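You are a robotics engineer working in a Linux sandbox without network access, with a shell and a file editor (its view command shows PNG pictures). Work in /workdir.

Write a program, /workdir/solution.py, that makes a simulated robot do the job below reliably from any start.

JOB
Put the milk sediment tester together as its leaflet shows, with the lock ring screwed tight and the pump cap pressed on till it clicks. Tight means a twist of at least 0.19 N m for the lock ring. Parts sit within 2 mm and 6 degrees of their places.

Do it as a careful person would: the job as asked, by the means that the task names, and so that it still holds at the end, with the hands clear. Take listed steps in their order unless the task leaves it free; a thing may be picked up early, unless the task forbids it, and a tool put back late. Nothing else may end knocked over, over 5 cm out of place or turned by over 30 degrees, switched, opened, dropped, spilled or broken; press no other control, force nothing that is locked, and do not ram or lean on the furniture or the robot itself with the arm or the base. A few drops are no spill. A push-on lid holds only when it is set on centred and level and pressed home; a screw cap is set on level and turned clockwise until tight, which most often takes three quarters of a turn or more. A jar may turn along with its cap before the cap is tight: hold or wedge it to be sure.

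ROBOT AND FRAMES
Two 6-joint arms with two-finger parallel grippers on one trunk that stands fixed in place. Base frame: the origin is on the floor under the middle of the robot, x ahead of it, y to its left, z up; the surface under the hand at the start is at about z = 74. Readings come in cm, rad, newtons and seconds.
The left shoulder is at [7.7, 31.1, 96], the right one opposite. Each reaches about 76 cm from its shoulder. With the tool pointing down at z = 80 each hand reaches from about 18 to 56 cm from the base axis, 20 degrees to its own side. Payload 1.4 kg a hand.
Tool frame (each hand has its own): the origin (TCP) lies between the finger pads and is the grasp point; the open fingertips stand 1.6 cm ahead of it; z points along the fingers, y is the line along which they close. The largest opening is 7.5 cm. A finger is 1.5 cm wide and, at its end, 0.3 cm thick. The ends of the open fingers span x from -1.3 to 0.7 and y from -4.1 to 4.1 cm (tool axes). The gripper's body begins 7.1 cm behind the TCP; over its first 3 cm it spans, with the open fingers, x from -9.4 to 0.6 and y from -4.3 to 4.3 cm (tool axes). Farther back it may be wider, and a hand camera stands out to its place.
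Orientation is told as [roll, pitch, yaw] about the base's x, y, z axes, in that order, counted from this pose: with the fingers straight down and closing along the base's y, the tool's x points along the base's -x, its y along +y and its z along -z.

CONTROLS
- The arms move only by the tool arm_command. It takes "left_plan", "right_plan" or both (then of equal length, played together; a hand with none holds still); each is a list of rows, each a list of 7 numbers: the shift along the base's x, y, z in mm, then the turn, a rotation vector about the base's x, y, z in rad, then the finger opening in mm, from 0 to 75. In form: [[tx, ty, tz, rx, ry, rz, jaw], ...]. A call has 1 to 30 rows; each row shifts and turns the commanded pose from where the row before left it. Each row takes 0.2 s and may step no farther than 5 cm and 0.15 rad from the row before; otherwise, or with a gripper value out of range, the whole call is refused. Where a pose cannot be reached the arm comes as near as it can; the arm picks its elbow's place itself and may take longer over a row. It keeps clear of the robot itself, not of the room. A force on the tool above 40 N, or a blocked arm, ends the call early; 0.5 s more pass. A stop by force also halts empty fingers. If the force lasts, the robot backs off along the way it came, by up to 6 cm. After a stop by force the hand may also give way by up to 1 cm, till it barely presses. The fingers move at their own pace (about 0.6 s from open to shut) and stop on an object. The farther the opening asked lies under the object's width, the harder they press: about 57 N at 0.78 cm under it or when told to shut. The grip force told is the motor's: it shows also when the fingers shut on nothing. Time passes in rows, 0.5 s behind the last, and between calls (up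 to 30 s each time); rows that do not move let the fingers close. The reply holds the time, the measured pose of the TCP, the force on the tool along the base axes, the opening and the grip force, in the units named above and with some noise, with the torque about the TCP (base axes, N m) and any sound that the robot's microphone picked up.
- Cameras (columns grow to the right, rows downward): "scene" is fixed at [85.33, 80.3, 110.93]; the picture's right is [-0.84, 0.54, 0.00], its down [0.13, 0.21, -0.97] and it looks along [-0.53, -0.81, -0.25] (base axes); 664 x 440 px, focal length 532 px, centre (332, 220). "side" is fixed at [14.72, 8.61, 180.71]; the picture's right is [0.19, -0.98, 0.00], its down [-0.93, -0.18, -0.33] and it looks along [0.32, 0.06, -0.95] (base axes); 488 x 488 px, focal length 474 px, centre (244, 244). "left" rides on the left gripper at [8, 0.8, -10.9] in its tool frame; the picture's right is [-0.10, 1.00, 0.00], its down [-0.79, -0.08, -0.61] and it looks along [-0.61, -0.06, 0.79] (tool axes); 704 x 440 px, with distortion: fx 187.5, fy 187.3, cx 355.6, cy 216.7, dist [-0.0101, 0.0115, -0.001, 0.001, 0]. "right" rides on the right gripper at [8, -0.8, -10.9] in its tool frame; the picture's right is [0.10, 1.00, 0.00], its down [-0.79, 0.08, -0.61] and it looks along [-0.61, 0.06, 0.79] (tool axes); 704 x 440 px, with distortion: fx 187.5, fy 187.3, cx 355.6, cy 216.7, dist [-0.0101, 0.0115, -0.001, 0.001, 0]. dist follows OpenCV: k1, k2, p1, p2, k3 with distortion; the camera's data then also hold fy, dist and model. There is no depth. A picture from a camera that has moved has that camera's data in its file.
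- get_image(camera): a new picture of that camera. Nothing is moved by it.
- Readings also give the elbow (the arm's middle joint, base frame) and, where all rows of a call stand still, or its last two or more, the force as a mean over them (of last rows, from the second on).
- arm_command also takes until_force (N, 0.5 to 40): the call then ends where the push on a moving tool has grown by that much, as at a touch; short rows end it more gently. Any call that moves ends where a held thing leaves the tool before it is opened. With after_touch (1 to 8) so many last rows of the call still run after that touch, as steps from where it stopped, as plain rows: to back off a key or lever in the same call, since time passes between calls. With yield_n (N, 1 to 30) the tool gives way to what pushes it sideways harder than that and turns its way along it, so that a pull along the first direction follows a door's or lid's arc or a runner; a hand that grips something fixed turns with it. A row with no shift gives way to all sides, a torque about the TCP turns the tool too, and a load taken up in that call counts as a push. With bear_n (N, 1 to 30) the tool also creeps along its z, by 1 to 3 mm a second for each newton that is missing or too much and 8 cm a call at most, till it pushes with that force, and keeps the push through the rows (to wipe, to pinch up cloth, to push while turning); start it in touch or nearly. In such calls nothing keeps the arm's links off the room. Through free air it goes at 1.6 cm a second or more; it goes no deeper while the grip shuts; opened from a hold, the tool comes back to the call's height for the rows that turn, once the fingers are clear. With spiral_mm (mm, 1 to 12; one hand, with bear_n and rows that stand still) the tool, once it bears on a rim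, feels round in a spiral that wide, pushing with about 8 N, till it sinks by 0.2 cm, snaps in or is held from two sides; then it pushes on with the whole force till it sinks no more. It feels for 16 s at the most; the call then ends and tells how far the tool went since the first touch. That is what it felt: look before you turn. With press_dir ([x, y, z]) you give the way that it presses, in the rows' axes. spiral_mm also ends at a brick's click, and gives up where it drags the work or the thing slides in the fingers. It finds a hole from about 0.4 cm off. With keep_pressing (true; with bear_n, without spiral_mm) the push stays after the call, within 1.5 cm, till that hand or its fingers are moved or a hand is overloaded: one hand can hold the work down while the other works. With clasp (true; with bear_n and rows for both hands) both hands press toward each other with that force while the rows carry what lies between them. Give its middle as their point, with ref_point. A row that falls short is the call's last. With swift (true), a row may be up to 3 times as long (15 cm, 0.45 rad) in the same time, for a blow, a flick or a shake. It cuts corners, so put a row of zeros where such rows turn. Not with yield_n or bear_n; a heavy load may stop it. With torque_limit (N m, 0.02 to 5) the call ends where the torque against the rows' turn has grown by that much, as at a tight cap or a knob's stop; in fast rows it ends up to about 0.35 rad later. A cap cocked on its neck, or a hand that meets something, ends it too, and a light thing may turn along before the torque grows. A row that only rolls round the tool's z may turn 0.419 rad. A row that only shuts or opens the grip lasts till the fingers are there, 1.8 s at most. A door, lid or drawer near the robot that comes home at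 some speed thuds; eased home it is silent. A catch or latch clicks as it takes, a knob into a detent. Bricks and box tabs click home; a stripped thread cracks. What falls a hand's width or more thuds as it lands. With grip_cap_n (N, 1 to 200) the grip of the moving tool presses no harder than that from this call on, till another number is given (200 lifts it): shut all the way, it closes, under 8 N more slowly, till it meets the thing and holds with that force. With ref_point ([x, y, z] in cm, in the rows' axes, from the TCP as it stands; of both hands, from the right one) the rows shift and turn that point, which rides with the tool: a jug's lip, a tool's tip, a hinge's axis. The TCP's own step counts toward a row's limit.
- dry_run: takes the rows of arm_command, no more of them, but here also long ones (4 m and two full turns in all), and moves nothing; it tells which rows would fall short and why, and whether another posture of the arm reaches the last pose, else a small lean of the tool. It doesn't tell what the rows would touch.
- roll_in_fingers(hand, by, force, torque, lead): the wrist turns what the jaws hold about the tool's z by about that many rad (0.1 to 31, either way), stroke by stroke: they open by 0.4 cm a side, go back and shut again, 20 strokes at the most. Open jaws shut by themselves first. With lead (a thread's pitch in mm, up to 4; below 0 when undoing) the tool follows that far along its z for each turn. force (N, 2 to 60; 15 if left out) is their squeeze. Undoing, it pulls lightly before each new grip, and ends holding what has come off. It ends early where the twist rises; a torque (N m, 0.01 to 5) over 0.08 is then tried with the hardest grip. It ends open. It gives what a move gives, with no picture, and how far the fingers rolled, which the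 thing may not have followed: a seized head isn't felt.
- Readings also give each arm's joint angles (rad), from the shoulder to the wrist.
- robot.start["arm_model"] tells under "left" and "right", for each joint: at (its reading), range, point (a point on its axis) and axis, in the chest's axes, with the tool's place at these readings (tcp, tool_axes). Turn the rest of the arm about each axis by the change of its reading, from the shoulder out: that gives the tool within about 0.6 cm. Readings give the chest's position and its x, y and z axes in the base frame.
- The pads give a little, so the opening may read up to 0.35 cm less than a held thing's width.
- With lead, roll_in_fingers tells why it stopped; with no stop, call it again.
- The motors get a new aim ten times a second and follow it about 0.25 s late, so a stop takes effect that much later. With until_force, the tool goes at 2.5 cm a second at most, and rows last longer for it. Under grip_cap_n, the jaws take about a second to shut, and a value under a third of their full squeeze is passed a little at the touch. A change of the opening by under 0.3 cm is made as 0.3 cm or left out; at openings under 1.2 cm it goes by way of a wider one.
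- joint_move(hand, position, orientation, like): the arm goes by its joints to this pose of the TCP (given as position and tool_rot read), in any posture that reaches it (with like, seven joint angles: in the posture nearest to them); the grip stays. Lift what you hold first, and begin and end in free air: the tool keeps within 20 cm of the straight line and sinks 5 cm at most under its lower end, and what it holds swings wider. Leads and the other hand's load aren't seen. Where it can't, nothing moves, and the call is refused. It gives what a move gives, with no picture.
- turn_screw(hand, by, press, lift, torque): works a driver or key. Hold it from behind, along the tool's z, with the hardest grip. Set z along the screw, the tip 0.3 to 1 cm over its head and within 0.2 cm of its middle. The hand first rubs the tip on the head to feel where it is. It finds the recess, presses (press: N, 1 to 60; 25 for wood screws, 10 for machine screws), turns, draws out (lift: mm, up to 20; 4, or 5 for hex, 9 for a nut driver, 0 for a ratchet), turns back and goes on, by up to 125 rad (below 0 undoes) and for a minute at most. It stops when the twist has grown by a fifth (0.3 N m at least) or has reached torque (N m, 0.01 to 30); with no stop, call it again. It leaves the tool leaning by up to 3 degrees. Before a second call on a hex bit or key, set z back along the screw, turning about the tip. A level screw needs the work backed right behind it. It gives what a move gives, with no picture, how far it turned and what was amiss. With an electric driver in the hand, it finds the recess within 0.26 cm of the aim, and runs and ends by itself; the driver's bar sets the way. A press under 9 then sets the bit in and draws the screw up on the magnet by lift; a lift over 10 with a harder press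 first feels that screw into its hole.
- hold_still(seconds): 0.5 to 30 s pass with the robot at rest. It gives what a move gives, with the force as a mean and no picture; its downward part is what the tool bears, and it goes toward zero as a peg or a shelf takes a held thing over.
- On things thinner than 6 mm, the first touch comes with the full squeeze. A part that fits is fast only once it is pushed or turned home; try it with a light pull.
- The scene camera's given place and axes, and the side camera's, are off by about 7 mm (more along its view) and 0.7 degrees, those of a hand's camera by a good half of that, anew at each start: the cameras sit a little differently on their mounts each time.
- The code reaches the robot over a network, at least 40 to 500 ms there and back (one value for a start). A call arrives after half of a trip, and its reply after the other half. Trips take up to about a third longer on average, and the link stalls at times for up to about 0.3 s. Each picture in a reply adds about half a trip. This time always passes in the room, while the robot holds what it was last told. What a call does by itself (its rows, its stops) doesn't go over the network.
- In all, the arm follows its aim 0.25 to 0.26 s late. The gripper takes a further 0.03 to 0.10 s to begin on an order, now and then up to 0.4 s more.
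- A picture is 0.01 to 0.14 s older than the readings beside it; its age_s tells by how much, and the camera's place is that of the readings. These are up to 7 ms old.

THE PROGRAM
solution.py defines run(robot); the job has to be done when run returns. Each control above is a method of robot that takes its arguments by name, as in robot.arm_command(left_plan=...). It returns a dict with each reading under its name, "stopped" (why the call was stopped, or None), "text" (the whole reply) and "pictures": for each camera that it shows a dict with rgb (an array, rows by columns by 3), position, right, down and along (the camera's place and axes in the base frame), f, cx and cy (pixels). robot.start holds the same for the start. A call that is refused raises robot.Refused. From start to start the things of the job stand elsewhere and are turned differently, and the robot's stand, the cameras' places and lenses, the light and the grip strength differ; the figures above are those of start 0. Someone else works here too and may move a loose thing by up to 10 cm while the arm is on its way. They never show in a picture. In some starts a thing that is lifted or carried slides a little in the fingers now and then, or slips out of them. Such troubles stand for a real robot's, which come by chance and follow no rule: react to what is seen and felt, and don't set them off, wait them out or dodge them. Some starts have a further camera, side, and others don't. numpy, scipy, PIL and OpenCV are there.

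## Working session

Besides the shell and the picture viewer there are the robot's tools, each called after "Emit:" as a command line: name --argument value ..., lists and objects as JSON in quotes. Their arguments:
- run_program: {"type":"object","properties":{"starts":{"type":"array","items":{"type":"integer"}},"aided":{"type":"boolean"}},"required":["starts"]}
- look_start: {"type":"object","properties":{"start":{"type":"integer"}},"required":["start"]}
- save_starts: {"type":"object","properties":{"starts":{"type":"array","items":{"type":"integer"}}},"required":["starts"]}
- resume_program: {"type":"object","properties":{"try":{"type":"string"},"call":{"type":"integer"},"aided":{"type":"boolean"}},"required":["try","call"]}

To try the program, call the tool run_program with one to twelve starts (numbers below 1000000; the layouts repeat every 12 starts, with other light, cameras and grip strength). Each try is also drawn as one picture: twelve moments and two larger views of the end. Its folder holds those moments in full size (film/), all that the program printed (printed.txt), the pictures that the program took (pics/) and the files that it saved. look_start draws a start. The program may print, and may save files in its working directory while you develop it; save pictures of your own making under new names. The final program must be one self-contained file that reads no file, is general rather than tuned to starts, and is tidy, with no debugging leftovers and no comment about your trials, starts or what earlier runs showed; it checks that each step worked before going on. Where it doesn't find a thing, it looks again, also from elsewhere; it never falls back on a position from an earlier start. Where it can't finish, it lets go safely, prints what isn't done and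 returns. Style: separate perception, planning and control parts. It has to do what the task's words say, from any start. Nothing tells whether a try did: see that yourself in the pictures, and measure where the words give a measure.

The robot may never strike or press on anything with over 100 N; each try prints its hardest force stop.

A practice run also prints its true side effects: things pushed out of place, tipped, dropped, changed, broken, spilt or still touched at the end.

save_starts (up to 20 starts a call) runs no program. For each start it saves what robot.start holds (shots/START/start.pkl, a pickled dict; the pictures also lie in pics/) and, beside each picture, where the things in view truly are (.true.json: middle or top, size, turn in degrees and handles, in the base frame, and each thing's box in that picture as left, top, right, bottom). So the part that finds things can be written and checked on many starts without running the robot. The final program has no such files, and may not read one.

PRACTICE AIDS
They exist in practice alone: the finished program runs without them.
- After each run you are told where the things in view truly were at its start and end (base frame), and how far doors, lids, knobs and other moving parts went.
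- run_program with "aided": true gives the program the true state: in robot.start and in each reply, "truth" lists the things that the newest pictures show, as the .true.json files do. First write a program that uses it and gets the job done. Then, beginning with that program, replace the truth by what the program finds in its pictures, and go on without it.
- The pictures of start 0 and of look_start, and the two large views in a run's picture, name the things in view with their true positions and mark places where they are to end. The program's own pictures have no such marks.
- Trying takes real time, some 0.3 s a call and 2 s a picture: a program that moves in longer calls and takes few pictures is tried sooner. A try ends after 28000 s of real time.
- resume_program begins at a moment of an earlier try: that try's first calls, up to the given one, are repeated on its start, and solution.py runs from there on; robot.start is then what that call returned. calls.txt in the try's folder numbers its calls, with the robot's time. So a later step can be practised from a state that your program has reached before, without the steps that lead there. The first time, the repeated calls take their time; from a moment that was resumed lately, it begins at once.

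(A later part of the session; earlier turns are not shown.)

```bash
cd /workdir; cat src/h_job.py
```

```text
# ======================================================================================
# Control: the job
# ======================================================================================

class Assembler:
    # Poses from which the left hand takes in the bench: x, y, z, heading, tilt, lean. The right one mirrors them.
    SURVEY = [(31, 29, 96, 15, 10, 0), (37, 27, 92, -20, 28, -15), (36, 15, 92, 25, 15, 10),
              (33, 6, 94, -10, 16, 0), (37, 9, 93, -55, 30, 15), (30, 18, 99, -20, 35, -10)]
    PARKED = (29, 33, 99, 0, 12, 0)
    REGIONS = [(-8, 0, 1), (-3, -20, 1), (-3, 20, 1), (8, -10, 1), (8, 10, 1), (-14, -14, 1), (-14, 14, 1), (0, -33, 1), (0, 33, 1)]
    PATIENCE = 20  # steps for one part
    TWIST = 0.45  # N m beyond the joints' friction: well over the 0.19 that is asked for

    def __init__(self, robot):
        self.link, self.place = Link(robot), WorkPlace()
        self.hands = left, right = [Hand(self.link, name) for name in HANDS]
        left.other, right.other = right, left
        self.views = []  # taken since anything was last moved
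        self.random = np.random.default_rng(0)  # varies the viewpoints of repeated searches

    # ---- moving about

    def space(self, hand, other_joints=None):
        """The room for a hand; it stays over the height of any part whose place is unknown."""
        unknown = [max(part.shape.height, 2 * part.shape.radius) for part in self.place.parts if part.pose is None]
        other = ArmBulk(hand.other, hand.other.joints if other_joints is None else other_joints)
        return Space(hand, [*obstacles(self.place, hand.load), other], hand.opening, hand.load, BENCH + max([0, *unknown]))

    def travel(self, hand, goal):
        if isinstance(goal, Pose):
            goal = hand.errors.readings_for(goal)
        if np.abs(goal - hand.joints).max() < 0.03:
            return
        for joints in plan_route(self.space(hand), hand.joints, goal):
            hand.move([joints])
            if norm(hand.pose.p - hand.errors.tool(joints).p) > 1.0:
                hand.move([joints])
            if norm(hand.pose.p - hand.errors.tool(joints).p) > 2.0:
                raise Failure(f"the {hand.name} arm did not get where it was sent")

    def take_station(self, hand, station):
        x, y, z, heading, tilt, lean = station
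        self.travel(hand, Pose((x, hand.side * y, z), tool_axes(deg(hand.side * heading), deg(tilt), deg(hand.side * lean))))

    def park(self, hand):
        self.take_station(hand, self.PARKED)

    def look(self, hand):
        self.link.rest()
        return hand.view()

    # ---- finding things

    def survey(self):
        for hand in self.hands:
            hand.calibrate_camera()
            self.park(hand)
        for shift in ((0, 0, 0), (3, -4, 3)):
            for hand in self.hands:
                for station in self.SURVEY:
                    self.take_station(hand, np.add(station, (*shift, 0, 0, 0)))
                    self.views.append(self.look(hand))
                self.park(hand)
            if self.place.calibrate(self.views):
                break
        else:
            raise Failure("the tester's foot was not found")
        for part in sorted(self.place.parts, key=lambda part: (part.shape is SIEVE, -part.clarity)):
            self.place.search(part, self.views)

    def lose(self, part):
        self.place.lose(part)
        self.views = []

    def look_at(self, point):
        """Take in the surroundings of a point with each hand that can."""
        for hand in self.hands:
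            self.park(hand.other)
            hand.set_jaw(hand.SLIM)
            try:
                probe = hand.view(hand.first_shot[0])
                joints = plan_viewpoint(self.space(hand), probe, point + lattice(2, 2), self.place.things, [20, 25, 32, 40], [45, 60, 32])
            except Failure:
                continue
            self.travel(hand, joints)
            self.views.append(self.look(hand))
            self.place.locate(self.views[-1:], learn=True)

    def seek(self, part):
        """Find a part: look where it is suspected, else all over the work place."""
        place, visited, suspect = self.place, [], part.last_seen
        if suspect is not None and part is place.next_part and norm((suspect - place.foot.pose.p)[:2]) < 8:
            self.views = []
            self.look_at(place.seat_of(part).p + UP)
            if len(self.views) > 1 and self.take_stock(part, self.views) is None or part.pose is not None:
                return
        regions = list(place.foot.pose.apply(np.add(self.REGIONS, self.random.uniform(-2, 2, 3) * (1, 1, 0))))
        while True:
            if self.views:
                merit, pose = place.search(part, self.views[-14:])
                if part.pose is not None:
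                    return
                suspect = pose.apply(UP * part.core[1]) if merit > 0.45 and len(visited) < 10 else None
            if suspect is None or any(norm(suspect - point) < 4 for point in visited):
                if not regions:
                    raise Failure("it was not found")
                suspect = regions.pop(0)
            visited.append(suspect)
            self.look_at(suspect)

    # ---- picking and setting down

    def take_hold(self, part, transfer, force):
        hand, planned = transfer.hand, part.pose
        self.park(hand.other)
        grasp = planned @ transfer.hold
        hand.tried.append(grasp)
        hand.set_jaw(transfer.opening)
        self.travel(hand, grasp.shifted(6 * way_out(grasp)))
        for distance, reach in ((2.5, 1.5), (0.0, 0.6), (0.0, 0.3), (0.0, 0.3), (0.0, 0.3)):
            view = self.look(hand)
            if not self.place.track(part, [view], reach, learn=reach > 0.5):
                self.lose(part)
                self.back_off(hand, 6)
                raise Failure("it is no longer where it was seen")
            if norm(part.pose.p - planned.p) > 1.2 or angle_between(part.pose.axis, planned.axis) > deg(10):
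                self.back_off(hand, 6)
                raise Failure("it lies otherwise than it seemed")
            grasp = part.pose @ transfer.hold
            miss = grasp.shifted(distance * way_out(grasp)).minus(view.tool)
            tolerance = np.array([0.12, 0.12, min(0.12 * part.shape.height, 0.15)]) + 0.1 * distance
            if (np.abs(miss[:3]) < tolerance + 0.04).all():
                break
            hand.settle(hand.pose.stepped(miss), tolerance)
        self.views, hand.load = [], part
        part.in_hand, part.doubt = hand.pose.inverse @ part.pose, 0.6
        hand.shut(force)
        if not hand.holds(part):
            raise Failure("the fingers missed it")

    def pick(self, part, transfer):
        self.take_hold(part, transfer, part.grip.force)
        transfer.hand.glide(transfer.hand.pose.shifted(3 * UP))
        self.measure_held(transfer.hand, [transfer.hand])

    def measure_held(self, hand, lookers):
        views = [looker.view() for looker in lookers]
        if self.place.track_held(hand.load, views) < 0.28:
            raise Failure("it is not in the fingers as it should be")
        return views[0].tool

    def back_off(self, hand, distance):
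        hand.glide(hand.pose.shifted(distance * way_out(hand.pose)), 1.5)

    def let_go(self, hand, distance=4):
        part, hand.load = hand.load, None
        part.pose = hand.pose @ part.in_hand
        hand.set_jaw(max(hand.opening, part.grip.width) + 1.3)
        self.back_off(hand, distance)

    def setting(self, hand, goals, rise):
        space = Space(hand, obstacles(self.place, hand.load), hand.load.grip.width + 1.3)
        hand.tried.append(plan_setting(space, hand, hand.load, goals, rise))
        return hand.tried[-1]

    def set_down(self, hand, goals):
        """Lay the held part on the bench."""
        part = hand.load
        self.park(hand.other)
        end = self.setting(hand, goals, 3)
        self.travel(hand, end.shifted(3 * UP))
        for height in (0.6, -0.1):
            tool = self.measure_held(hand, [hand])
            goal = Body(part.shape, end @ part.in_hand)
            hand.glide(hand.pose.stepped(end.shifted(UP * (BENCH + height - lowest(goal))).minus(tool)))
        self.let_go(hand)

    # ---- fitting

    def bring_over(self, hand):
        """Carry the held part over its seat and have the other hand watch from the side. Gives the tool's axes."""
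        part, watcher = hand.load, hand.other
        rise = entry_rise(self.place, part)
        end = self.setting(hand, [self.place.seat_of(part)], rise)
        self.travel(hand, end.shifted(rise * UP))
        part.pose = hand.pose @ part.in_hand
        watcher.set_jaw(watcher.SLIM)
        sweep = [hand.errors.readings_for(end.shifted(shift)) for shift in access(end, rise)]
        targets = self.place.foot.pose.apply([2.3 * level(k) + UP * z for k in range(6) for z in (part.seat, part.seat + rise - 2)])
        loose = [thing for thing in self.place.parts if thing is not part and thing not in self.place.stack and thing.pose is not None]
        joints = plan_viewpoint(self.space(watcher, sweep), watcher.view(watcher.first_shot[0]), targets, loose,
                                [18, 21, 24, 28], [24, 14, 35], heading_of(end.R[:, 1]) - np.pi / 2)
        self.travel(watcher, joints)
        views = [self.look(watcher), hand.view()]
        self.place.locate(views, learn=True)
        self.place.check_stack(views)
        return end.R

    def offset_from(self, hand, gate):
        """Measure, with both cameras, how the held part stands to a gate. Gives the tool's pose and the offset."""
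        tool = self.measure_held(hand, [hand, hand.other])
        return tool, hand.load.pose.apply(UP * gate.own) - self.place.middle_of(gate)

    def line_up(self, hand, gate, axes):
        """Bring the held part upright and nearly in line over a gate. Gives the tool's axes for that, and the offset."""
        part = hand.load
        for _ in range(5):
            tool, offset = self.offset_from(hand, gate)
            if angle_between(axes @ part.in_hand.axis, UP) > deg(1):
                axes = rot_between(axes @ part.in_hand.axis, UP) @ axes
            if norm(offset[:2]) < 0.3 and offset[2] > 0.3 and angle_between(part.pose.axis, UP) < deg(1.8):
                return axes, offset
            over = self.place.middle_of(gate) + UP * max(offset[2], 1.0)
            goal = Pose(over - axes @ part.in_hand.apply(UP * gate.own), axes)
            hand.settle(hand.pose.stepped(goal.minus(tool)), (0.15, 0.15, 0.3))
        raise Failure("it can't be lined up")

    def pass_gate(self, hand, gate, axes):
        """Lower the held part through a gate, and try again until it is through and well centred."""
        part = hand.load
        for attempt in range(8):
            axes, offset = self.line_up(hand, gate, axes)
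            full = min(gate.depth, max(part.in_hand.local(Gripper.CORNER)[2] - 0.1, 0.15)) if part.shape is SIEVE else gate.depth
            for depth in (-0.45, full):
                if offset[2] > 0.15 - depth:
                    point = part.in_hand.apply(UP * gate.own)
                    hand.sink(point, hand.pose.apply(point) - offset, depth, gate.play)
                    offset = self.offset_from(hand, gate)[1]
            through = offset[2] < (-0.5 * full if full > 0 else 0.3)
            if through and (part.shape in (LOCK, CAP) or norm(offset[:2]) < 0.08 + 0.01 * attempt):
                return axes
            hand.lift(0.8)
        raise Failure("it does not go in")

    def take_stock(self, part, views):
        """See how a part has come to sit on the stack, and count it in if all is well. Else gives the fault."""
        if self.place.inspect(part, views) < 0.5:
            self.place.lose(part)
            return "it is not on the tester"
        fault = self.place.fault_of(part)
        if fault is None:
            self.place.add_to_stack(part)
        return fault

    def fit_in(self, hand):
        part, axes = hand.load, self.bring_over(hand)
        for gate in part.gates:
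            axes = self.pass_gate(hand, gate, axes)
        self.let_go(hand)
        fault = self.take_stock(part, [self.look(hand), hand.other.view()])
        if fault:
            raise Failure(fault)

    # ---- fastening

    def wind_up(self, hand, arc, axis_point, twist):
        """Follow an arc in small steps until the twist, measured at rest, is reached; tells whether it was."""
        for leg in zip(arc, arc[1:]):
            if hand.command(hand.steps(np.array(leg), 1.5) + [STILL] * 3):
                break
            if hand.twist(axis_point) > twist:
                return True
        return False

    def screw(self, ring):
        """Turn the ring clockwise, stroke by stroke, until it is down and tight."""
        hand, stroke = plan_strokes(self.place, ring, self.hands)
        self.park(hand.other)
        hand.set_jaw(7.5)
        start = stroke[0].shifted(UP * (ring.pose.p[2] - BENCH))
        self.travel(hand, start.shifted(6 * way_out(start)))
        snug = False
        for count in range(round(500 / len(stroke.p))):
            view, friction = self.look(hand), min(abs(hand.twist(ring.pose.p)), 0.25)
            self.place.locate([view])
            self.place.register([view], [ring.believe((0.03, 0.03, 0.2), 0.01)], learn=count == 0)
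            height = ring.pose.p[2] - self.place.foot.pose.p[2]
            hand.settle(hand.pose.stepped(stroke[0].shifted(UP * height).minus(view.tool)), (0.12, 0.12, 0.2))
            arc = hand.errors.readings_for(stroke.shifted(UP * (height - 0.1)))
            hand.shut(30)
            if not hand.holds(ring):
                break
            if not snug and height > ring.seat + 0.04:
                snug = bool(hand.command(hand.steps(arc, 1.5), torque_limit=self.TWIST))
            else:
                snug, ring.to_fasten = False, not self.wind_up(hand, arc, ring.pose.p, self.TWIST + friction)
            hand.set_jaw(7.5)
            if not ring.to_fasten:
                break
            hand.move(arc[norm(arc - hand.joints, axis=1).argmin()::-1], 2.0)
        hand.set_jaw(7.5)
        self.back_off(hand, 6)
        if ring.to_fasten or height > ring.seat + 0.3:
            ring.to_fasten = True
            self.lose(ring)
            raise Failure("it is not down and tight")

    def press(self, cap):
        """Take the cap by its collar and push it straight down until it clicks, by setting the command beyond it."""
        transfer = plan_press(self.place, cap, self.hands)
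        self.take_hold(cap, transfer, 40)
        hand, heard, force = transfer.hand, len(self.link.sounds), 0
        joints = hand.joints
        give = -0.01 * hand.arm.jacobian(joints + hand.errors.values[:6], cap.pose.p)[2] / hand.arm.STIFFNESS
        for push in range(7, 29, 3):
            stopped = hand.command(hand.steps(joints + np.outer([force, push], give), 0.8) + [STILL] * 3)
            force = 0 if stopped else push
            if stopped or len(self.link.sounds) > heard:
                break
        if force:
            hand.command(hand.steps(joints + np.outer([force, 0], give), 1.5) + [STILL] * 2)
        self.let_go(hand, 7)
        cap.to_fasten = not any("snap" in sound or "click" in sound for sound in self.link.sounds[heard:])
        if cap.to_fasten:
            self.lose(cap)
            raise Failure("it did not click")

    # ---- the sequence

    def free_hands(self):
        """Lay down what a hand still holds, and note what one has lost."""
        for hand in self.hands:
            part = hand.load
            if part is not None and hand.holds(part):
                hand.glide(hand.pose.shifted(3 * UP))
                self.set_down(hand, list(stages(self.place, part, [hand])))
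            elif part is not None:
                self.let_go(hand)
                self.lose(part)
                part.last_seen[2] = BENCH + 1.5

    def advance(self):
        """Take the next step, from whatever state the work is in."""
        self.free_hands()
        lost, part = [part for part in self.place.parts if part.pose is None], self.place.next_part
        if lost:
            self.seek(lost[0])
        elif part in self.place.stack:
            (self.screw if part.shape is LOCK else self.press)(part)
        else:
            transfer = plan_transfer(self.place, part, self.hands)
            self.pick(part, transfer)
            if transfer.stage is None:
                self.fit_in(transfer.hand)
            else:
                self.set_down(transfer.hand, [transfer.stage])

    def assemble(self):
        attempts = collections.Counter()
        while (part := self.place.next_part) is not None and attempts[part] < self.PATIENCE:
            attempts[part] += 1
            try:
                self.advance()
            except Failure as failure:
                print(f"{part.name}: {failure}")
            if part is not self.place.next_part:
                for hand in self.hands:
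                    hand.tried.clear()

    def withdraw(self):
        for action in (self.free_hands, *(functools.partial(self.park, hand) for hand in self.hands * 2)):
            try:
                action()
            except Failure as failure:
                print(f"while withdrawing: {failure}")

    def run(self):
        try:
            self.survey()
            self.assemble()
        except Failure as failure:
            print(failure)
        self.withdraw()
        undone = [part.name for part in self.place.parts if part not in self.place.stack or part.to_fasten]
        print("Not done: " + ", ".join(undone) if undone else "The tester is assembled.")


def run(robot):
    Assembler(robot).run()
```

```bash
cd /workdir; cat src/e_find.py src/e_state.py
```

```text
# ======================================================================================
# Perception: finding the foot and the parts
# ======================================================================================

class Colour:
    """A colour as logarithms of red/green, blue/green and brightness, each relative to the bench's."""

    def __init__(self, usual, spread):
        self.usual, self.spread = np.array(usual), np.array(spread)

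    def likeness(self, view, X, shaded=False):
        rgb = (view.sample(view.project(X), method=cv2.INTER_LINEAR) + 1) / view.bench_colour
        found = np.log(np.stack([rgb[..., 0] / rgb[..., 1], rgb[..., 2] / rgb[..., 1], rgb.mean(-1)], -1))
        miss = (found - self.usual) / self.spread
        if shaded:
            miss = 0.6 * np.dstack([miss[..., 0], miss[..., 1], miss[..., 2].clip(min=0)])[0]
        return np.exp(-0.125 * (miss ** 2).sum(-1) ** 2)

    def votes(self, views, X, scene=(), shaded=False):
        """How alike the views that see each point find it, from 0 to 1."""
        seen = np.array([view.sees(X, scene) for view in views])
        return (np.array([self.likeness(view, X, shaded) for view in views]) * seen).sum(0) / (seen.sum(0) + 0.5)


TEAL = Colour((-0.42, 0.14, -0.55), (0.2, 0.08, 0.5))
WHITE = Colour((0.17, 0.09, 0.45), (0.06, 0.05, 0.24))
GLASSY = Colour((0.15, 0.09, 0.3), (0.06, 0.05, 0.3))
CREAM = Colour((0.2, -0.02, 0.53), (0.06, 0.045, 0.18))
BLUE = Colour((-0.45, 0.92, -0.7), (0.45, 0.35, 0.7))
BRASS = Colour((0.32, -1.25, -0.6), (0.17, 0.55, 0.9))
RED = Colour((1.15, -0.1, -0.5), (0.3, 0.2, 0.6))


def spread_axes(tilts, count):
    """Directions at these tilts from upright, count of them for each."""
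    tilt, heading = combinations(deg(tilts), np.arange(count) * 2 * np.pi / count)
    return level(heading) * np.sin(tilt)[:, None] + np.outer(np.cos(tilt), UP)


class Part(Body):
    """A loose part of the tester; its pose is None while it is not known."""

    def __init__(self, name, shape, seat, grip, gates, colour, core, clarity, usual_axes=(UP,)):
        super().__init__(shape, None)
        self.name, self.grip, self.gates, self.colour, self.usual_axes = name, grip, gates, colour, usual_axes
        self.seat = seat  # how high over the bench its foot is in the finished tester
        self.core = core  # (r, z) of the circle on which its colour shows best
        self.clarity = clarity  # the agreement that its edges usually reach
        self.probes = core[0] * level(np.arange(12) * np.pi / 6) + core[1] * UP
        self.symmetric = shape in (SIEVE, SEAL, PAD)
        self.in_hand = None  # its pose in the tool's frame, while it is held
        self.doubt = 0.6  # how far off that may be
        self.last_seen = None  # where to begin a search for it
        self.to_fasten = shape in (LOCK, CAP)

    @property
    def middle(self):
        return self.pose.apply(UP * self.shape.height / 2)

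    def pinch(self, in_hand):
        """At this pose in the tool's frame: the middle of the stretch of its axis between the fingers, or None."""
        X = in_hand.apply(np.outer(np.linspace(0, self.shape.height, 30), UP))
        beyond = np.max([X[:, 2] - 1.6, X[:, 0] - 0.6, 0.64 * X[:, 2] - 0.77 * X[:, 0] - 1.52, 0 * X[:, 0]], 0)
        return X[beyond < beyond.min() + 0.05].mean(0) if beyond.min() < 0.4 else None

    def posed(self, core_middle, axis):
        return Body(self.shape, Pose(core_middle - self.core[1] * axis, rot_between(UP, axis)))

    def merits(self, views, bodies, scene, shaded=False):
        """How well the pictures bear out that the part is each of the bodies: about 1 if so, under 0.5 if not.

        Edges that the things around account for are no evidence.
        """
        near = [thing for thing in scene if min(thing.gap(body.pose.p) for body in bodies) < self.shape.height + 5]
        rivals = [[Outline(view, thing, scene) for thing in near] for view in views]
        merits = []
        for body in bodies:
            score, count = 0.0, 5.0
            for view, others in zip(views, rivals):
                outline = Outline(view, body, scene, 3.0)
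                count += 0.25 * outline.weight.sum()
                for other in others:
                    outline.cede(other)
                support, weight = outline.support()
                score, count = score + support[0], count + 0.75 * weight
            colour = self.colour.votes(views, body.pose.apply(self.probes), scene, shaded).mean()
            merits.append(score / count / self.clarity * (1 if self.shape is SIEVE else min(0.3 + 2.5 * colour, 1)))  # the sieve mirrors the room
        return merits

    def merit(self, views, scene):
        return self.merits(views, [self], scene, shaded=True)[0]

    def matches(self, views, poses, shifts, scene, freedom, shaded=True):
        """Slide and fit the part from each of the poses; gives (merit, pose) for the most promising outcomes."""
        peaks = []
        for pose in poses:
            score = agreement(views, Body(self.shape, pose), scene, shifts)[0]
            for _ in range(3):
                k = score.argmax()
                peaks.append((score[k], Body(self.shape, pose.shifted(shifts[k]))))
                score[norm(shifts - shifts[k], axis=1) < 0.55] = -1
        bodies = [body for _, body in sorted(peaks, key=first, reverse=True)[:4]]
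        for body in bodies:
            fit(views, [body], [body.believe(*freedom)], (3, 2, 1.5), scene)
        return list(zip(self.merits(views, bodies, scene, shaded), (body.pose for body in bodies))) if bodies else []


def parts_in_order():
    """The parts in the order in which the leaflet has them fitted."""
    return [
        Part("drain insert", INSERT, 5.8, Grip(4.48, 8, 0.55, 1.35, 30, 0.3), [Gate(FOOT, NECK_TOP, 1.05)], WHITE, (1.6, 1.8), 0.57),
        Part("sieve disc", SIEVE, 7.7, Grip(3.46, 6, 0.3, 0.52, 30), [Gate(INSERT, 2.3, 0.28)], WHITE, (1, 0.6), 0.6),
        Part("seal ring", SEAL, 8.1, Grip(4.48, 3, 0.55, 0.4, 30), [Gate(SIEVE, 1.0, 0.48)], BLUE, (2.03, 0.7), 0.68),
        Part("filter pad", PAD, 8.7, Grip(3.35, 1, 0.3, 0.05, 25), [Gate(SEAL, 1.4, -0.08)], CREAM, (1, 0.25), 0.85),
        Part("tester barrel", BARREL, 9.1, Grip(3.7, 10, 0.9, 6, 45, 7), [Gate(SEAL, 1.4, 0.27, 0.1)], GLASSY, (1.8, 0.5), 0.32),
        Part("lock ring", LOCK, 6.05, Grip(5.7, 20, 0.9, 2.9, 57, 2.9),
             [Gate(BARREL, 10, 1.5, 0.2), Gate(BARREL, 10, 1.5, 0.08, 4), Gate(BARREL, 0.8, 1, 0.1), Gate(FOOT, NECK_TOP, 0.35)],
             BRASS, (2.5, 2.5), 0.68),
        Part("pump cap", CAP, 18.0, Grip(4.8, 15, 0.9, 0, 60, 6.0), [Gate(BARREL, 10, 0.95, 0.08)], RED, (1.5, 5.39), 0.62, spread_axes([90], 24)),
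    ]


def lowest(body):
    """The height of a turned body's lowest point."""
    rims = np.array([(r, z) for r, *ends in body.shape.drums for z in ends])
    rise = body.pose.axis[2]
    heights = rims[:, 1] * rise - rims[:, 0] * np.sqrt(max(1 - rise ** 2, 0))
    if body.shape.ball:
        heights = np.append(heights, body.shape.ball[1] * rise - np.interp(rise ** 2, (0, 1), body.shape.ball[::2]))
    return body.pose.p[2] + heights.min()


def surface_points(shape):
    round_it = level(np.arange(10) * np.pi / 5)
    rings = [r * round_it + UP * z for r, z0, z1 in shape.drums for z in np.linspace(z0, z1, 2 + int((z1 - z0) / 2))]
    if shape.ball:
        rings.append(UP * shape.ball[1] + np.array(shape.ball)[[0, 0, 2]] * spread_axes([20, 55, 90], 8))
    return np.vstack(rings)


def colour_spots(views, colour, radius, area, heights, scene, count):
    """The likeliest middles of a circle of this colour. area: (pose, half sizes) of a level rectangle."""
    step, (frame, half) = 0.3, area
    ticks = [np.arange(-h, h + step, step) for h in half]
    flat = frame.apply(np.array(combinations(*ticks, [0.0])).T) * (1, 1, 0)
    seen = np.array([view.sees(flat + UP * np.mean(heights)) for view in views])
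    r = step * np.hypot(*np.meshgrid(*[np.arange(-18, 19)] * 2))
    circle, round_it = (np.exp(-0.5 * ((r - at) / 0.3) ** 2) for at in (radius, radius + 1.7))
    spots = []
    for z in heights:
        X = flat + UP * z
        votes = (np.array([colour.likeness(view, X) for view in views]) * seen).sum(0) / (seen.sum(0) + 1)
        merit = cv2.filter2D((votes ** 2).reshape(len(ticks[0]), -1), -1, circle / circle.sum() - 1.5 * round_it / round_it.sum())
        peaks = np.flatnonzero((merit >= cv2.dilate(merit, np.ones((5, 5)))) & (merit > 0.003))
        spots += [(merit.flat[k], X[k]) for k in peaks]
    chosen = []
    for _, spot in sorted(spots, key=first, reverse=True):
        if len(chosen) < count and all(norm(spot - other) > 1.8 for other in chosen) and all(b.gap(spot) > 0.1 for b in scene):
            chosen.append(spot)
    return chosen


def best_views(views, point, scene, count):
    """The views that show the surroundings of a point largest and clearest."""
    X = point + lattice(1.5, 1.5)
    worth = np.array([view.sees(X, scene).mean() ** 2 / norm(view.pose.p - point) for view in views])
    return [views[k] for k in np.argsort(-worth)[:count] if worth[k] > 0]


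def slide_to_best(views, bodies, shifts, scene=()):
    """Move each body by the shift at which the pictures agree most with it; gives the best bodies first."""
    scores = []
    for body in bodies:
        score = agreement(views, body, scene, shifts)[0]
        body.pose = body.pose.shifted(shifts[score.argmax()])
        scores.append(score.max())
    return [bodies[k] for k in np.argsort(scores)[::-1]]


def find_foot(views):
    """The tester's foot and its tray, or None."""
    flat = np.eye(3)[:2]
    for spot in colour_spots(views, TEAL, 3.2, (Pose((52, 0, 0)), (26, 40)), [BENCH + 3.5], (), 4):
        near = best_views(views, spot, (), 8)
        turns = heading_of(spot) + deg(np.arange(-90, 90, 5))
        guesses = [Body(FOOT, Pose((*spot[:2], BENCH), axis_rot(2, turn))) for turn in turns]
        guesses = slide_to_best(near, guesses, lattice(2.1, 0.3, flat))[:3]
        for foot in guesses:
            fit(near, [foot], [foot.believe(1, (0.01, 0.01, 0.1))], (4, 3, 2))
        foot = max(guesses, key=lambda guess: agreement(near, guess)[0])
        if agreement(near, foot)[0] > 0.4:
            sides = [Body(TRAY, foot.pose @ Pose(R=axis_rot(2, turn)) @ TRAY_BESIDE_FOOT) for turn in (0, np.pi)]
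            tray = slide_to_best(views, sides, lattice(2.1, 0.3, flat), [foot])[0]
            fit(views, [tray], [tray.believe(1, (0.01, 0.01, 0.1))], (3, 2), [foot])
            foot.pose = foot.pose @ Pose(R=axis_rot(2, np.pi * sides.index(tray)))
            return foot, tray
    return None


def find_leaflet(points, foot):
    """The board that leans behind the foot, from spots on its print, with the space behind it. Or None."""
    P = foot.pose.local(points)
    P = P[(P[:, 0] > 6) & (P[:, 0] < 45) & (np.abs(P[:, 1]) < 45) & (P[:, 2] > 1) & (P[:, 2] < 32)]
    turns, leans = combinations(deg(np.arange(-30, 31, 1.5)), deg(np.arange(0, 50, 1.5)))
    axes = axis_rot(2, turns) @ axis_rot(1, leans)
    counts = np.array([np.convolve(np.histogram(P @ R[:, 0], 250, (0, 50))[0], np.ones(3), "same") for R in axes])
    k, depth = np.unravel_index(counts.argmax(), counts.shape)
    on = P @ axes[k]
    on = on[np.abs(on[:, 0] - 0.2 * (depth + 0.5)) < 0.5]
    if len(on) < 30:
        return None
    left, right = np.percentile(on[:, 1], (2, 98))
    depth = np.median(on[:, 0])
    board = Block((8, max(right - left + 6, 2 * LEAFLET_WIDTH - (right - left) - 6), 32), 0.1, 0)
    return Body(board, foot.pose @ Pose(R=axes[k]) @ Pose((depth + 4, (left + right) / 2, depth * np.tan(leans[k]) - 1)))


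def find_part(part, views, area, scene, hints=(), heights=()):
    """Search the area for the part, first in its usual attitude and then in any. Gives (merit, pose)."""
    anyhow = np.vstack([UP, spread_axes([25], 6), spread_axes([48, 68, 90], 12)])
    if not part.symmetric:
        anyhow = np.vstack([anyhow, -anyhow[:-12]])
    usual = -lowest(part.posed(np.zeros(3), part.usual_axes[0]))
    spots = colour_spots(views, part.colour, part.core[0], area, BENCH + np.array([usual, 2.5, *heights]), scene, 8)
    solids = [thing for thing in scene if thing.shape is FOOT or thing.shape not in [gate.mate for gate in part.gates]]

    def possible(pose):
        body = Body(part.shape, pose)
        return lowest(body) > BENCH - 0.5 and all(thing.gap(pose.apply(UP * part.shape.height / 2)) > 0 for thing in solids)

    best = 0, None
    for axes, tried in ((part.usual_axes, spots), (anyhow, [*hints, *spots[:3]])):
        for spot in tried:
            near = best_views(views, spot, scene, 6)
            poses = [part.posed(spot, axis).pose for axis in axes if near]
            on_bench = lattice(1.5, 0.15, np.eye(3)[:2]) if axes is not anyhow and abs(spot[2] - BENCH - usual) < 0.1 else np.zeros((0, 3))
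            found = part.matches(near, poses, np.vstack([lattice(1.05, 0.35), on_bench]), scene, (1, 0.15), shaded=False)
            best = max([best, *(match for match in found if possible(match[1]))], key=first)
            if best[0] > 0.8:
                return best
    return best


# ======================================================================================
# Perception: keeping track of the work place
# ======================================================================================

class WorkPlace:
    """What is known of the bench, kept up to date from the hands' pictures."""
    RESTS = BENCH + np.array([0, 0.68, 0.83, 2.2, 4.41])  # heights of what a loose part may lie on
    SURE = 0.75  # the merit from which a part counts as found

    def __init__(self):
        self.parts, self.stack = parts_in_order(), []
        self.foot = self.tray = self.leaflet = None

    @property
    def things(self):
        return [self.foot, self.tray, *(part for part in self.parts if part.pose is not None)]

    @property
    def area(self):
        return self.foot.pose @ Pose((-2, 0, 0)), (20, 38)

    @property
    def next_part(self):
        """The part that is to be fitted or fastened next; None when the tester is complete."""
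        return next((part for part in self.parts if part not in self.stack or part.to_fasten), None)

    def others(self, part):
        return [thing for thing in self.things if thing is not part]

    def thing(self, shape):
        return next(thing for thing in self.things if thing.shape is shape)

    def seat_of(self, part):
        return self.foot.pose.shifted(UP * part.seat)

    def middle_of(self, gate):
        """The point to aim at: the middle of the gate, moved within its play toward the tester's axis."""
        middle = self.thing(gate.mate).pose.apply(UP * gate.height)
        inward = (self.foot.pose.p - middle) * (1, 1, 0)
        return middle + unit(inward) * min(0.6 * norm(inward), 0.6 * gate.play)

    def calibrate(self, views):
        """Learn the arms' errors from what the views share, and find the foot, its tray and the leaflet."""
        errors = list({id(view.errors): view.errors for view in views}.values())
        matches = [m for m in (Matches(a, b, 0.25) for a, b in itertools.combinations(views, 2)) if len(m) >= 12]
        for _ in range(8):
            solve_step([*views, *errors], [*matches, *views])
        found = find_foot(views)
        if found is None:
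            return False
        for body in found:
            body.believe((5, 5, 0.02), (0.001, 0.001, 0.1), pose=Pose((*body.pose.p[:2], BENCH), axis_rot(2, heading_of(body.pose.R[:, 0]))))
        fit(views, found, [*views, *errors, *found], (3, 2, 2, 1.5), factors=[*matches, *views])
        for one in errors:
            one.keep()
        self.foot, self.tray = found
        self.leaflet = find_leaflet(np.vstack([m.points() for m in matches]), self.foot)
        return True

    def register(self, views, free=(), reaches=(3, 2, 1.5), learn=False):
        """Refine the views by the foot and what stands on it, together with the free bodies."""
        errors = [view.errors for view in views if learn]
        fixed = [body for body in (self.foot, self.tray, *self.stack) if body not in free]
        fit(views, [*fixed, *free], [*views, *errors, *free], reaches, self.things, views)
        for one in errors:
            one.keep()
        for view in views:
            view.errors.note_play(view)

    def locate(self, views, learn=False):
        """Register fresh views, which the arms' readings may have placed some millimetres off."""
        shifts = lattice(0.75, 0.15)
        for view in views:
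            scores, counts = zip(*(Outline(view, body, self.things, 3.0).support(shifts) for body in (self.foot, self.tray, *self.stack)))
            view.pose = view.pose.shifted(-shifts[np.argmax(sum(scores) / (sum(counts) + 50) - 0.15 * (shifts ** 2).sum(1))])
        self.register(views, learn=learn)

    def search(self, part, views):
        """Look for a part all over the work place. Gives the best match, which it takes if that is sure."""
        scene = [thing for thing in (*self.others(part), self.leaflet) if thing is not None]
        hints, heights = [], []
        if part.last_seen is not None:
            hints, heights = [part.last_seen], [5.2, part.seat + part.core[1]]
        elif part.shape is SIEVE:
            hints = self.tray.pose.apply([(x, 0, 2.2) for x in (0, 2, -2, 3.5, -3.5)])
        merit, pose = find_part(part, views, self.area, scene, hints, heights)
        part.pose = pose if merit > self.SURE else None
        return merit, pose

    def lose(self, part):
        """Note that a part is not where it was thought to be, nor is anything that stood on it."""
        for lost in self.stack[self.stack.index(part):] if part in self.stack else [part]:
            lost.last_seen, lost.pose = lost.middle, None
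        self.stack = [member for member in self.stack if member.pose is not None]

    def presence(self, part, view):
        """How clearly a view shows a part about where it is thought to be; None if the view can't tell."""
        scene = self.others(part)
        if norm(view.pose.p - part.middle) > 35 or view.sees(part.pose.apply(surface_points(part.shape)), scene).mean() < 0.8:
            return None
        return agreement([view], part, scene, lattice(0.6, 0.15))[0].max() / part.clarity

    def expect_at_rest(self, part):
        """Take as the prior of a loose part that it lies flat on something, where it nearly does."""
        plumb = np.sign(part.pose.axis[2]) * UP
        flat = angle_between(part.pose.axis, plumb) < deg(9)
        pose = part.pose.turned(rot_between(part.pose.axis, plumb), part.middle) if flat else part.pose
        under = (pose.apply(surface_points(part.shape)) + part.middle) / 2 * (1, 1, 0)
        rests = [z for z in self.RESTS if z == BENCH or min(body.gap(under + UP * (z - 0.2)).min() for body in (self.foot, self.tray)) < 0.3]
        drop = min(lowest(Body(part.shape, pose)) - np.array(rests), key=abs)
        drop = drop if abs(drop) < 0.7 else 0
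        return part.believe((0.5, 0.5, 0.03 if drop and flat else 0.1), 0.004 if flat else 0.04, pose=pose.shifted(-drop * UP))

    def track(self, part, views, reach=0.6, learn=False):
        """Follow up a loose part near where it was; tells whether it is there."""
        before, scene = part.pose, self.others(part)
        self.locate(views)
        shifts = (lattice(reach, 0.15, np.eye(3)[:2]) + lattice(0.3, 0.15, [UP])[:, None]).reshape(-1, 3)
        found = part.matches(views, [part.pose], shifts, scene, (0.3, 0.01))
        part.pose = max(found, key=lambda match: match[0] - 0.1 * norm(match[1].p - before.p))[1]
        if part.symmetric and part.pose.axis[2] < -0.3:
            part.pose = part.pose.turned(rot(np.pi * part.pose.R[:, 0]), part.middle)
        self.register(views, [self.expect_at_rest(part)], learn=learn)
        if part.merit(views, scene) > 0.5:
            return True
        part.pose = before
        return False

    def track_held(self, part, views):
        """Measure a held part and the top of the stack; the first view is that of the hand that holds it."""
        scene = self.others(part)
        part.pose = views[0].tool @ part.in_hand
        if part.pinch(part.in_hand) is None:
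            return 0
        self.locate(views)
        tool, pinch = views[0].tool, part.pinch(part.in_hand)
        expected, pivot = tool @ part.in_hand.shifted(pinch * (0, -1, 0)), tool.apply(pinch)
        swung = [expected.turned(rot(angle * tool.R[:, 1]), pivot) for angle in deg([0, 4, -4, 9, -9, 17, -17, 28, -28])]
        freedom = (0.12, 0.03 + 0.01 * part.grip.low, 0.12), (0.015, 0.05, 0.015), tool.R

        def worth(match):
            slide, swing = norm(match[1].apply(expected.local(pivot)) - pivot), angle_between(match[1].axis, expected.axis)
            return match[0] - 0.4 * slide / (1 + slide) - 0.3 * swing if part.pinch(tool.inverse @ match[1]) is not None else -1

        found = [(0, expected), *part.matches(views, swung[:5], lattice(part.doubt, 0.15, tool.R.T[::2]), scene, freedom)]
        part.pose = max(found, key=worth)[1]
        if part.merit(views[:1], scene) < 0.6:
            part.pose = max(found + part.matches(views, swung, lattice(1.5, 0.15, tool.R.T[::2]), scene, freedom), key=worth)[1]
        self.register(views, [part.believe(*freedom), *self.stack[-4:]], (2, 1.5))
        if part.pinch(views[0].tool.inverse @ part.pose) is None:
            return 0
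        part.in_hand, part.doubt = views[0].tool.inverse @ part.pose, 0.15 if len(views) > 1 else 0.6
        return part.merit(views, scene)

    def add_to_stack(self, part):
        """Take it that a part sits level on the stack, about where it was measured."""
        offset = (part.pose.p - self.seat_of(part).p) * (1, 1, part.shape in (LOCK, CAP))
        part.pose = self.seat_of(part).shifted(offset)
        self.stack.append(part.believe((0.03, 0.03, 0.01), 0.008 if part.shape is BARREL else 0.002))

    def inspect(self, part, views):
        """Measure a part that was let go on the stack; gives the merit of the best match."""
        scene, part.pose = self.others(part), None
        self.locate(views)
        poses = [Pose(self.seat_of(part).p + 0.5 * UP, rot_between(UP, axis)) for axis in (UP, *spread_axes([12], 6))]
        shifts = (lattice(0.3, 0.15, np.eye(3)[:2]) + lattice(0.6, 0.15, [UP])[:, None]).reshape(-1, 3)
        merit, part.pose = max(part.matches(views, poses, shifts, scene, (0.15, 0.05)), key=first)
        self.register(views, [part.believe(0.15, 0.03), *self.stack[-4:]], (2, 1.5))
        return merit if part.pose.p[2] > self.seat_of(part).p[2] - 0.3 else 0

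    def check_stack(self, views):
        """Make sure that the part that was fitted last is still in its place."""
        if self.stack and self.stack[-1].merit(views, self.others(self.stack[-1])) < 0.3:
            name = self.stack[-1].name
            self.lose(self.stack[-1])
            raise Failure(f"the {name} is no longer in its place")

    def fault_of(self, part):
        """What is wrong with the way a part sits on the stack, if anything."""
        offset = part.pose.p - self.seat_of(part).p
        if offset[2] > {LOCK: 0.85, CAP: 0.4}.get(part.shape, 0.15) or angle_between(part.pose.axis, UP) > deg(4.5):
            return "it does not sit properly"
        if norm(offset[:2]) > {PAD: 0.3, BARREL: 0.22, LOCK: 0.22, CAP: 0.35}.get(part.shape, 0.16):
            return "it is off centre"
        return None
```

```bash
cd /workdir; cat src/f_plan.py
```

```text
# ======================================================================================
# Planning: clearances, routes, grasps and viewpoints
# ======================================================================================

def box_body(frame, low, high):
    low, high = np.array(low, float), np.array(high, float)
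    return Body(Block(high - low, 0.1, 0), frame @ Pose((*(low + high)[:2] / 2, low[2])))


TRUNK = box_body(Pose(), (-30, -50, 0), (12, 50, 91))


def obstacles(place, but=None):
    """The known things, and the room that is left to whatever stands beside and behind the work place."""
    if place.foot is None:
        return [TRUNK]
    frame = place.foot.pose
    beside = [((-40, 39, 0), (40, 99, 10)), ((-40, -99, 0), (40, -39, 10)), ((-40, -99, 0), (40, -50, 35)),
              ((15, 33, 0), (60, 99, 28)), ((15, -99, 0), (60, -33, 28))]
    spout = box_body(frame, (4, -0.6, 0), (9, 0.6, 3.2))
    behind = place.leaflet or box_body(frame, (12, -33, 0), (60, 33, 28))
    return [TRUNK, spout, behind, *(box_body(frame, *box) for box in beside), *place.others(but)]


class ArmBulk:
    """An arm as an obstacle for the other one, with the berth that the robot itself keeps."""
    HAND = np.array([(-1, 0, -1, 4), (-3.5, 0, -6, 6), (-4.4, 0, -12, 5.5), (-4.4, 0, -17, 4.5), (2.5, 0, -11, 3), (8.5, 0, -11.8, 2.5)])
    BERTH = 1.5

    def __init__(self, hand, joints):
        tools = hand.errors.tool(np.atleast_2d(joints))
        links, radii = hand.arm.link_spheres(np.atleast_2d(joints) + hand.errors.values[:6])
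        self.middles = np.concatenate([tools.apply(self.HAND[:, :3]), links], 1).reshape(-1, 3)
        self.radii = np.tile(np.r_[self.HAND[:, 3], radii], len(links)) + self.BERTH

    def gap(self, X):
        return (cdist(X.reshape(-1, 3), self.middles) - self.radii).min(1).reshape(X.shape[:-1])


class Space:
    """The room that an arm has, with its fingers at one opening and perhaps a part in them."""

    def __init__(self, hand, obstacles, opening, load=None, floor=BENCH):
        self.arm, self.errors, self.tried, self.obstacles, self.floor = hand.arm, hand.errors, hand.tried, obstacles, floor
        self.spheres = Gripper(opening).spheres
        if load is not None:
            self.spheres = np.vstack([self.spheres, np.pad(load.in_hand.apply(surface_points(load.shape)), ((0, 0), (0, 1)))])

    def gaps(self, q):
        """For each row of joint angles, the gap at each sphere of the hand and the arm."""
        links, radii = self.arm.link_spheres(q + self.errors.values[:6])
        X = np.concatenate([self.errors.tool(q).apply(self.spheres[:, :3]), links], 1)
        return np.min([X[..., 2] - self.floor, *(body.gap(X) for body in self.obstacles)], 0) - np.r_[self.spheres[:, 3], radii]

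    def clearance(self, q):
        return self.gaps(q).min(1)

    def span(self, a, b):
        """About how far the hand travels between two sets of joint angles."""
        return norm((a - b) * (45, 45, 35, 25, 20, 10), axis=-1)


def plan_route(space, start, goal):
    """Joint angles to pass, in straight lines, on a short way to the goal that is as clear as can be had."""
    for margin, growth in ((2.0, 0.15), (1.5, 0.06), (0.7, 0.0)):
        route = route_with(space, start, goal, margin, growth)
        if route is not None:
            return route
    raise Failure("there is no clear way for the arm")


def route_with(space, start, goal, margin, growth):
    """A route that keeps the margin, or near its ends gains clearance at this rate; None if there is none."""
    ends = space.errors.tool(np.array([start, goal]))
    rise, back, end = combinations([0, 3, 7, 13, 20], [0, 3, 7, 13], [0, 1])
    vias = ends[end].shifted(np.outer(rise, UP) + back[:, None] * unit((space.arm.base - ends.p[end]) * (1, 1, 0)))
    swivel, reach, tilt = combinations(np.linspace(start[0], goal[0], 3), [24, 34], deg([10, 40]))
    homes = Pose(space.arm.base + reach[:, None] * level(swivel) + UP * (BENCH + 26), tool_axes(swivel, tilt))
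    nodes = np.vstack([space.errors.readings_for(vias[rise + back > 0]), space.errors.readings_for(homes)])
    nodes = np.vstack([start, goal, nodes[space.arm.leeway(nodes) > deg(2)]])
    at_ends = space.clearance(nodes[:2]) - 0.2

    def clear(q):
        growing = [gap + growth * space.span(q, at) for gap, at in zip(at_ends, nodes)]
        return space.clearance(q) >= np.minimum(margin, np.minimum(*growing))

    nodes = nodes[clear(nodes)]
    costs, checked = space.span(nodes[:, None], nodes) + 4, set()
    while True:
        lengths, before = dijkstra(costs, indices=0, return_predecessors=True)
        if not np.isfinite(lengths[1]):
            return None
        path = [1]
        while path[0]:
            path.insert(0, before[path[0]])
        legs = [leg for leg in zip(path, path[1:]) if leg not in checked]
        if not legs:
            return nodes[path[1:]]
        for a, b in legs:
            checked.add((a, b))
            if not clear(np.linspace(nodes[a], nodes[b], 2 + int(costs[a, b] / 1.5))).all():
                costs[a, b] = costs[b, a] = np.inf
                break


def way_out(tool):
    """The direction in which open fingers leave a part."""
    return unit(UP - tool.axis)


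def access(tools, rise):
    """Shifts from a tool's pose at a part along the ways in and out: with open fingers, and up with the part."""
    return [0 * UP, 3 * way_out(tools), 6 * way_out(tools), *np.outer(np.linspace(3, rise, 1 + int(rise / 5)), UP)]


def awkwardness(space, tools, shifts, allowance=0.15):
    """How ill each pose suits the arm, counting the poses shifted from it too; infinite if it won't do."""
    q = np.array([space.errors.readings_for(tools.shifted(shift)) for shift in shifts])
    leeway = space.arm.leeway(q).min(0)
    cost = 3 * (1 - leeway / deg(16)).clip(min=0) ** 2 + 0.5 * (q[0, :, 4] - np.pi / 2) ** 2 + 0.15 * q[0, :, 5] ** 2
    cost[(leeway < deg(3)) | (tools.apply(space.spheres[:, :3])[..., 2].min(1) < space.floor - allowance)] = np.inf
    for pose in space.tried:
        cost += 1.5 * np.exp(-((tools.p - pose.p) ** 2).sum(1) / 9 - 4 * ((tools.R - pose.R) ** 2).sum((1, 2)))
    tips = np.flatnonzero(space.spheres[:, 2] > -0.5)
    near, far = np.full((2, len(cost)), 9.0)
    for stage in q:
        rows = np.flatnonzero(np.isfinite(cost))
        gaps = space.gaps(stage[rows])
        near[rows] = np.minimum(near[rows], gaps[:, tips].min(1))
        far[rows] = np.minimum(far[rows], np.delete(gaps, tips, 1).min(1))
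        cost[np.minimum(near, far) < -allowance] = np.inf
    return cost + 6 * (0.25 - near).clip(min=0) + 3 * (1 - far / 1.2).clip(min=0) ** 2


class Holds:
    """The ways to hold a part: tool poses in its frame, by kind (rows) and by azimuth (columns)."""
    ANGLES = deg([-90, -75, -60, -45, -30, -20, -10, 0, 10, 20, 25, 30, 35, 40, 45, 50, 53, 56, 59, 62, 66, 70, 75, 80, 90])
    INVERTED_ANGLES = deg([-78, -66, -55, -45, -35, 0, 20, 30, 40, 50, 56, 66, 78])
    BALL_ANGLES = deg([-135, -110, -90, -65, -40, 0, 40, 65, 90, 110, 135])
    AZIMUTHS = deg(np.arange(0, 360, 10))

    def __init__(self, part):
        grip, shape = part.grip, part.shape
        self.opening = min(grip.width + 1.5, 7.5)
        tools, angles = [self.tools_at(self.ANGLES, grip.depth, grip.low)], [self.ANGLES]
        if grip.low_inverted is not None:
            inverted = Pose(UP * shape.height, axis_rot(0, np.pi))
            tools.append(inverted @ self.tools_at(self.INVERTED_ANGLES, grip.depth, grip.low_inverted))
            angles.append(np.pi - self.INVERTED_ANGLES)
        costs = [((angle - deg(grip.angle)) / deg(25)) ** 2 for angle in angles]
        if shape.ball:
            R = tool_axes(*np.meshgrid(self.AZIMUTHS, self.BALL_ANGLES))
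            tools.append(Pose(UP * shape.ball[1] - times(R, (-0.3, 0, 0.7)), R))
            costs.append(np.full(len(R), 20.0))
        self.tools = Pose(np.concatenate([t.p for t in tools]), np.concatenate([t.R for t in tools]))
        spheres = Gripper(self.opening).spheres
        room = (shape.gap(self.tools[:, 0].apply(spheres[:, :3])) - spheres[:, 3]).min(1)
        self.costs = np.where(room > 0, np.concatenate(costs), np.inf)

    @classmethod
    def tools_at(cls, angles, depth, low, azimuths=None):
        azimuths = cls.AZIMUTHS if azimuths is None else azimuths
        angle, azimuth = np.meshgrid(angles, azimuths, indexing="ij")
        inset = np.where(angle > 0, np.maximum(depth, 0.6 * np.cos(angle) ** 2), 0.6)
        point = Gripper.CORNER - inset[..., None] * (1, 0, 0) - (0, 0, depth)
        height = low + depth * np.cos(angle) + inset * np.abs(np.sin(angle))
        R = tool_axes(azimuth, angle)
        return Pose(height[..., None] * UP - times(R, point), R)

    def rate(self, space, pose, rise, kinds=None):
        """The awkwardness of each hold with the part at this pose, where it must also move up by rise."""
        costs = np.full(self.tools.p.shape[:2], np.inf)
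        kinds = np.isfinite(self.costs if kinds is None else self.costs + kinds)
        tools = pose @ self.tools[kinds]
        tools = Pose(tools.p.reshape(-1, 3), tools.R.reshape(-1, 3, 3))
        costs[kinds] = (awkwardness(space, tools, access(tools, rise)) + 4 * tools.R[:, 2, 1] ** 2).reshape(-1, len(self.AZIMUTHS))
        return costs


@dataclasses.dataclass
class Transfer:
    """One carry of a part: by which hand, how held, and to its seat or else to a stage."""
    hand: object
    opening: float
    hold: Pose
    stage: Pose


def entry_rise(place, part):
    """How far over its seat a part begins its way down."""
    gate = part.gates[0]
    return place.thing(gate.mate).pose.p[2] + gate.height + 2.5 - place.seat_of(part).p[2]


def crowding(hand, tools):
    """A cost for tool poses at the tester that leave the other hand no good view from the side."""
    wanted = heading_of(tools.p - hand.arm.base) - hand.side * deg(15)
    return 2 * wrapped(heading_of(tools.R[..., 1]) - np.pi / 2 - wanted) ** 2


def plan_transfer(place, part, hands):
    """The best way to take a part to its seat or, if there is none, to a spot from which there is."""
    holds, seat = Holds(part), place.seat_of(part)
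    spaces = [Space(hand, obstacles(place, but=part), holds.opening) for hand in hands]
    picks = np.array([holds.rate(space, part.pose, 3) for space in spaces])
    seats = np.array([holds.rate(space, seat, entry_rise(place, part)) for space in spaces])
    for hand, costs in zip(hands, seats):
        costs += crowding(hand, (seat @ holds.tools))

    def best(starts, ends, stage=None):
        costs = starts.min(2) + ends.min(2) + holds.costs * (1 if stage is None else 0.1)
        h, kind = np.unravel_index(costs.argmin(), costs.shape)
        return costs[h, kind], Transfer(hands[h], holds.opening, holds.tools[kind, starts[h, kind].argmin()], stage)

    if not np.isfinite(seats.min()):
        raise Failure("no hand can reach its seat")
    cost, transfer = best(picks, seats)
    cost -= seats.min()
    if cost > 6:
        useful = np.minimum(picks.min(2), seats.min(2))
        for stage in stages(place, part, hands):
            there = np.array([holds.rate(space, stage, 3, kinds) for space, kinds in zip(spaces, useful)])
            cost_there, staging = best(picks, there, stage)
            total = 0.5 * cost_there + best(there, seats)[0] - seats.min() + 4 + 0.02 * norm(stage.p - part.pose.p)
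            if total < cost:
                cost, transfer = total, staging
    if not np.isfinite(cost):
        raise Failure("there is no way to take hold of it")
    return transfer


def plan_setting(space, hand, part, goals, rise):
    """The tool pose that best sets a held part at one of the goals, turned anyhow about its own axis."""
    spins = Pose(np.zeros((72, 3)), axis_rot(2, deg(np.arange(0, 360, 5))))
    options = [goal @ spins @ part.in_hand.inverse for goal in goals]
    tools = Pose(np.vstack([o.p for o in options]), np.vstack([o.R for o in options]))
    costs = awkwardness(space, tools, access(tools, rise), 0.35) + 4 * tools.R[:, 2, 1] ** 2 + crowding(hand, tools)
    if not np.isfinite(costs.min()):
        raise Failure("it can't be set down as it is held")
    return tools[costs.argmin()]


def free_spots(place, part):
    """Spots on the bench with room for the part and a hand round it, the roomiest first."""
    spots = place.foot.pose.apply(np.array(combinations(np.arange(-14, 3, 2), np.arange(-26, 27, 2), [0])).T)
    room = np.min([body.gap(spots + UP * z) for body in obstacles(place, but=part) for z in (0.3, 2.5)], 0)
    order = np.argsort(-np.minimum(room, 9) + 0.05 * norm(spots - part.pose.p, axis=1))
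    return spots[order][room[order] > part.shape.radius + 2]


def stages(place, part, hands):
    """Poses in which the part could be laid down for a new hold."""
    spots = free_spots(place, part)
    for hand in hands:
        near = spots[np.abs(norm((spots - hand.arm.base)[:, :2], axis=1) - 36) < 6]
        for spot in near[:1]:
            radial = heading_of(spot - hand.arm.base)
            for axis in (UP, *level(radial + deg([0, 45, -45, 90, -90, 180]))):
                if axis[2] or part.shape.height > 2:
                    body = Body(part.shape, Pose(spot - 0.5 * part.shape.height * axis, rot_between(UP, axis)))
                    yield body.pose.shifted(UP * (BENCH - lowest(body)))


def plan_viewpoint(space, probe, targets, scene, distances, elevations, across=None):
    """Joint angles from which the hand's camera sees the targets well; if asked, at right angles to a heading."""
    azimuth, elevation, distance, pan, dip = combinations(deg(np.arange(-135, 136, 15)), deg(elevations), distances,
                                                          deg([-40, -20, 0, 20, 40]), deg([12, 26]))
    eyes = targets.mean(0) + distance[:, None] * (np.outer(np.sin(elevation), UP) - np.cos(elevation)[:, None] * level(azimuth))
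    R = tool_axes(azimuth + pan, np.pi / 2 - elevation - dip)
    tools = Pose(eyes - R @ space.errors.mount.p, R)
    q = space.errors.readings_for(tools)
    leeway = space.arm.leeway(q)
    cost = 0.12 * distance + 2 * np.abs(elevation - deg(elevations[0])) + (1 - leeway / deg(15)).clip(min=0) ** 2 + 0.3 * (q[:, 4] - np.pi / 2) ** 2
    if across is not None:
        cost += 3 * np.cos(azimuth - across) ** 2
    order = np.argsort(cost)
    order = order[leeway[order] > deg(4)]
    order = order[space.clearance(q[order]) > 1.5][:40]
    if not len(order):
        raise Failure("there is no place to look from")
    for k in order:
        probe.pose = tools[k] @ space.errors.mount
        cost[k] += 4 * (1 - probe.sees(targets, scene).mean())
    return q[order[cost[order].argmin()]]


def plan_strokes(place, ring, hands):
    """The hand for screwing the ring, and its poses along a stroke with the ring at z = 0."""
    headings, best = deg(np.arange(130, -131, -5)), (np.inf,)
    for hand, tilt in itertools.product(hands, deg([63, 66, 69])):
        space = Space(hand, obstacles(place, but=ring), 7.5)
        tools = Holds.tools_at([tilt], 0.9, 2.7, headings)[0].shifted(place.foot.pose.p)
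        costs = awkwardness(space, tools.shifted(UP * ring.seat), [0 * UP, UP])
        for count in (21, 17, 13, 9):
            worst = np.lib.stride_tricks.sliding_window_view(costs, count).max(1)
            k = worst.argmin()
            best = min(best, (worst[k] + 40 / count, hand, tools[k:k + count]), key=first)
    if not np.isfinite(best[0]):
        raise Failure("there is no room to turn it")
    return best[1:]


def plan_press(place, cap, hands):
    """The hold on the cap with which a push down asks least of the soft wrist."""
    holds, best = Holds(cap), (np.inf,)
    for hand in hands:
        costs = holds.rate(Space(hand, obstacles(place, but=cap), holds.opening), cap.pose, 3)
        for index in zip(*np.nonzero(np.isfinite(costs[:len(Holds.ANGLES)]) & (Holds.ANGLES[:, None] > deg(28)))):
            q = hand.errors.readings_for(cap.pose @ holds.tools[index])
            levers = hand.arm.jacobian(q + hand.errors.values[:6], cap.pose.p)[2]
            cost = costs[index] + 0.5 * np.abs(levers[3:]).max()
            best = min(best, (cost, Transfer(hand, holds.opening, holds.tools[index], None)), key=first)
    if not np.isfinite(best[0]):
        raise Failure("there is no way to take hold of it")
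    return best[1]
```

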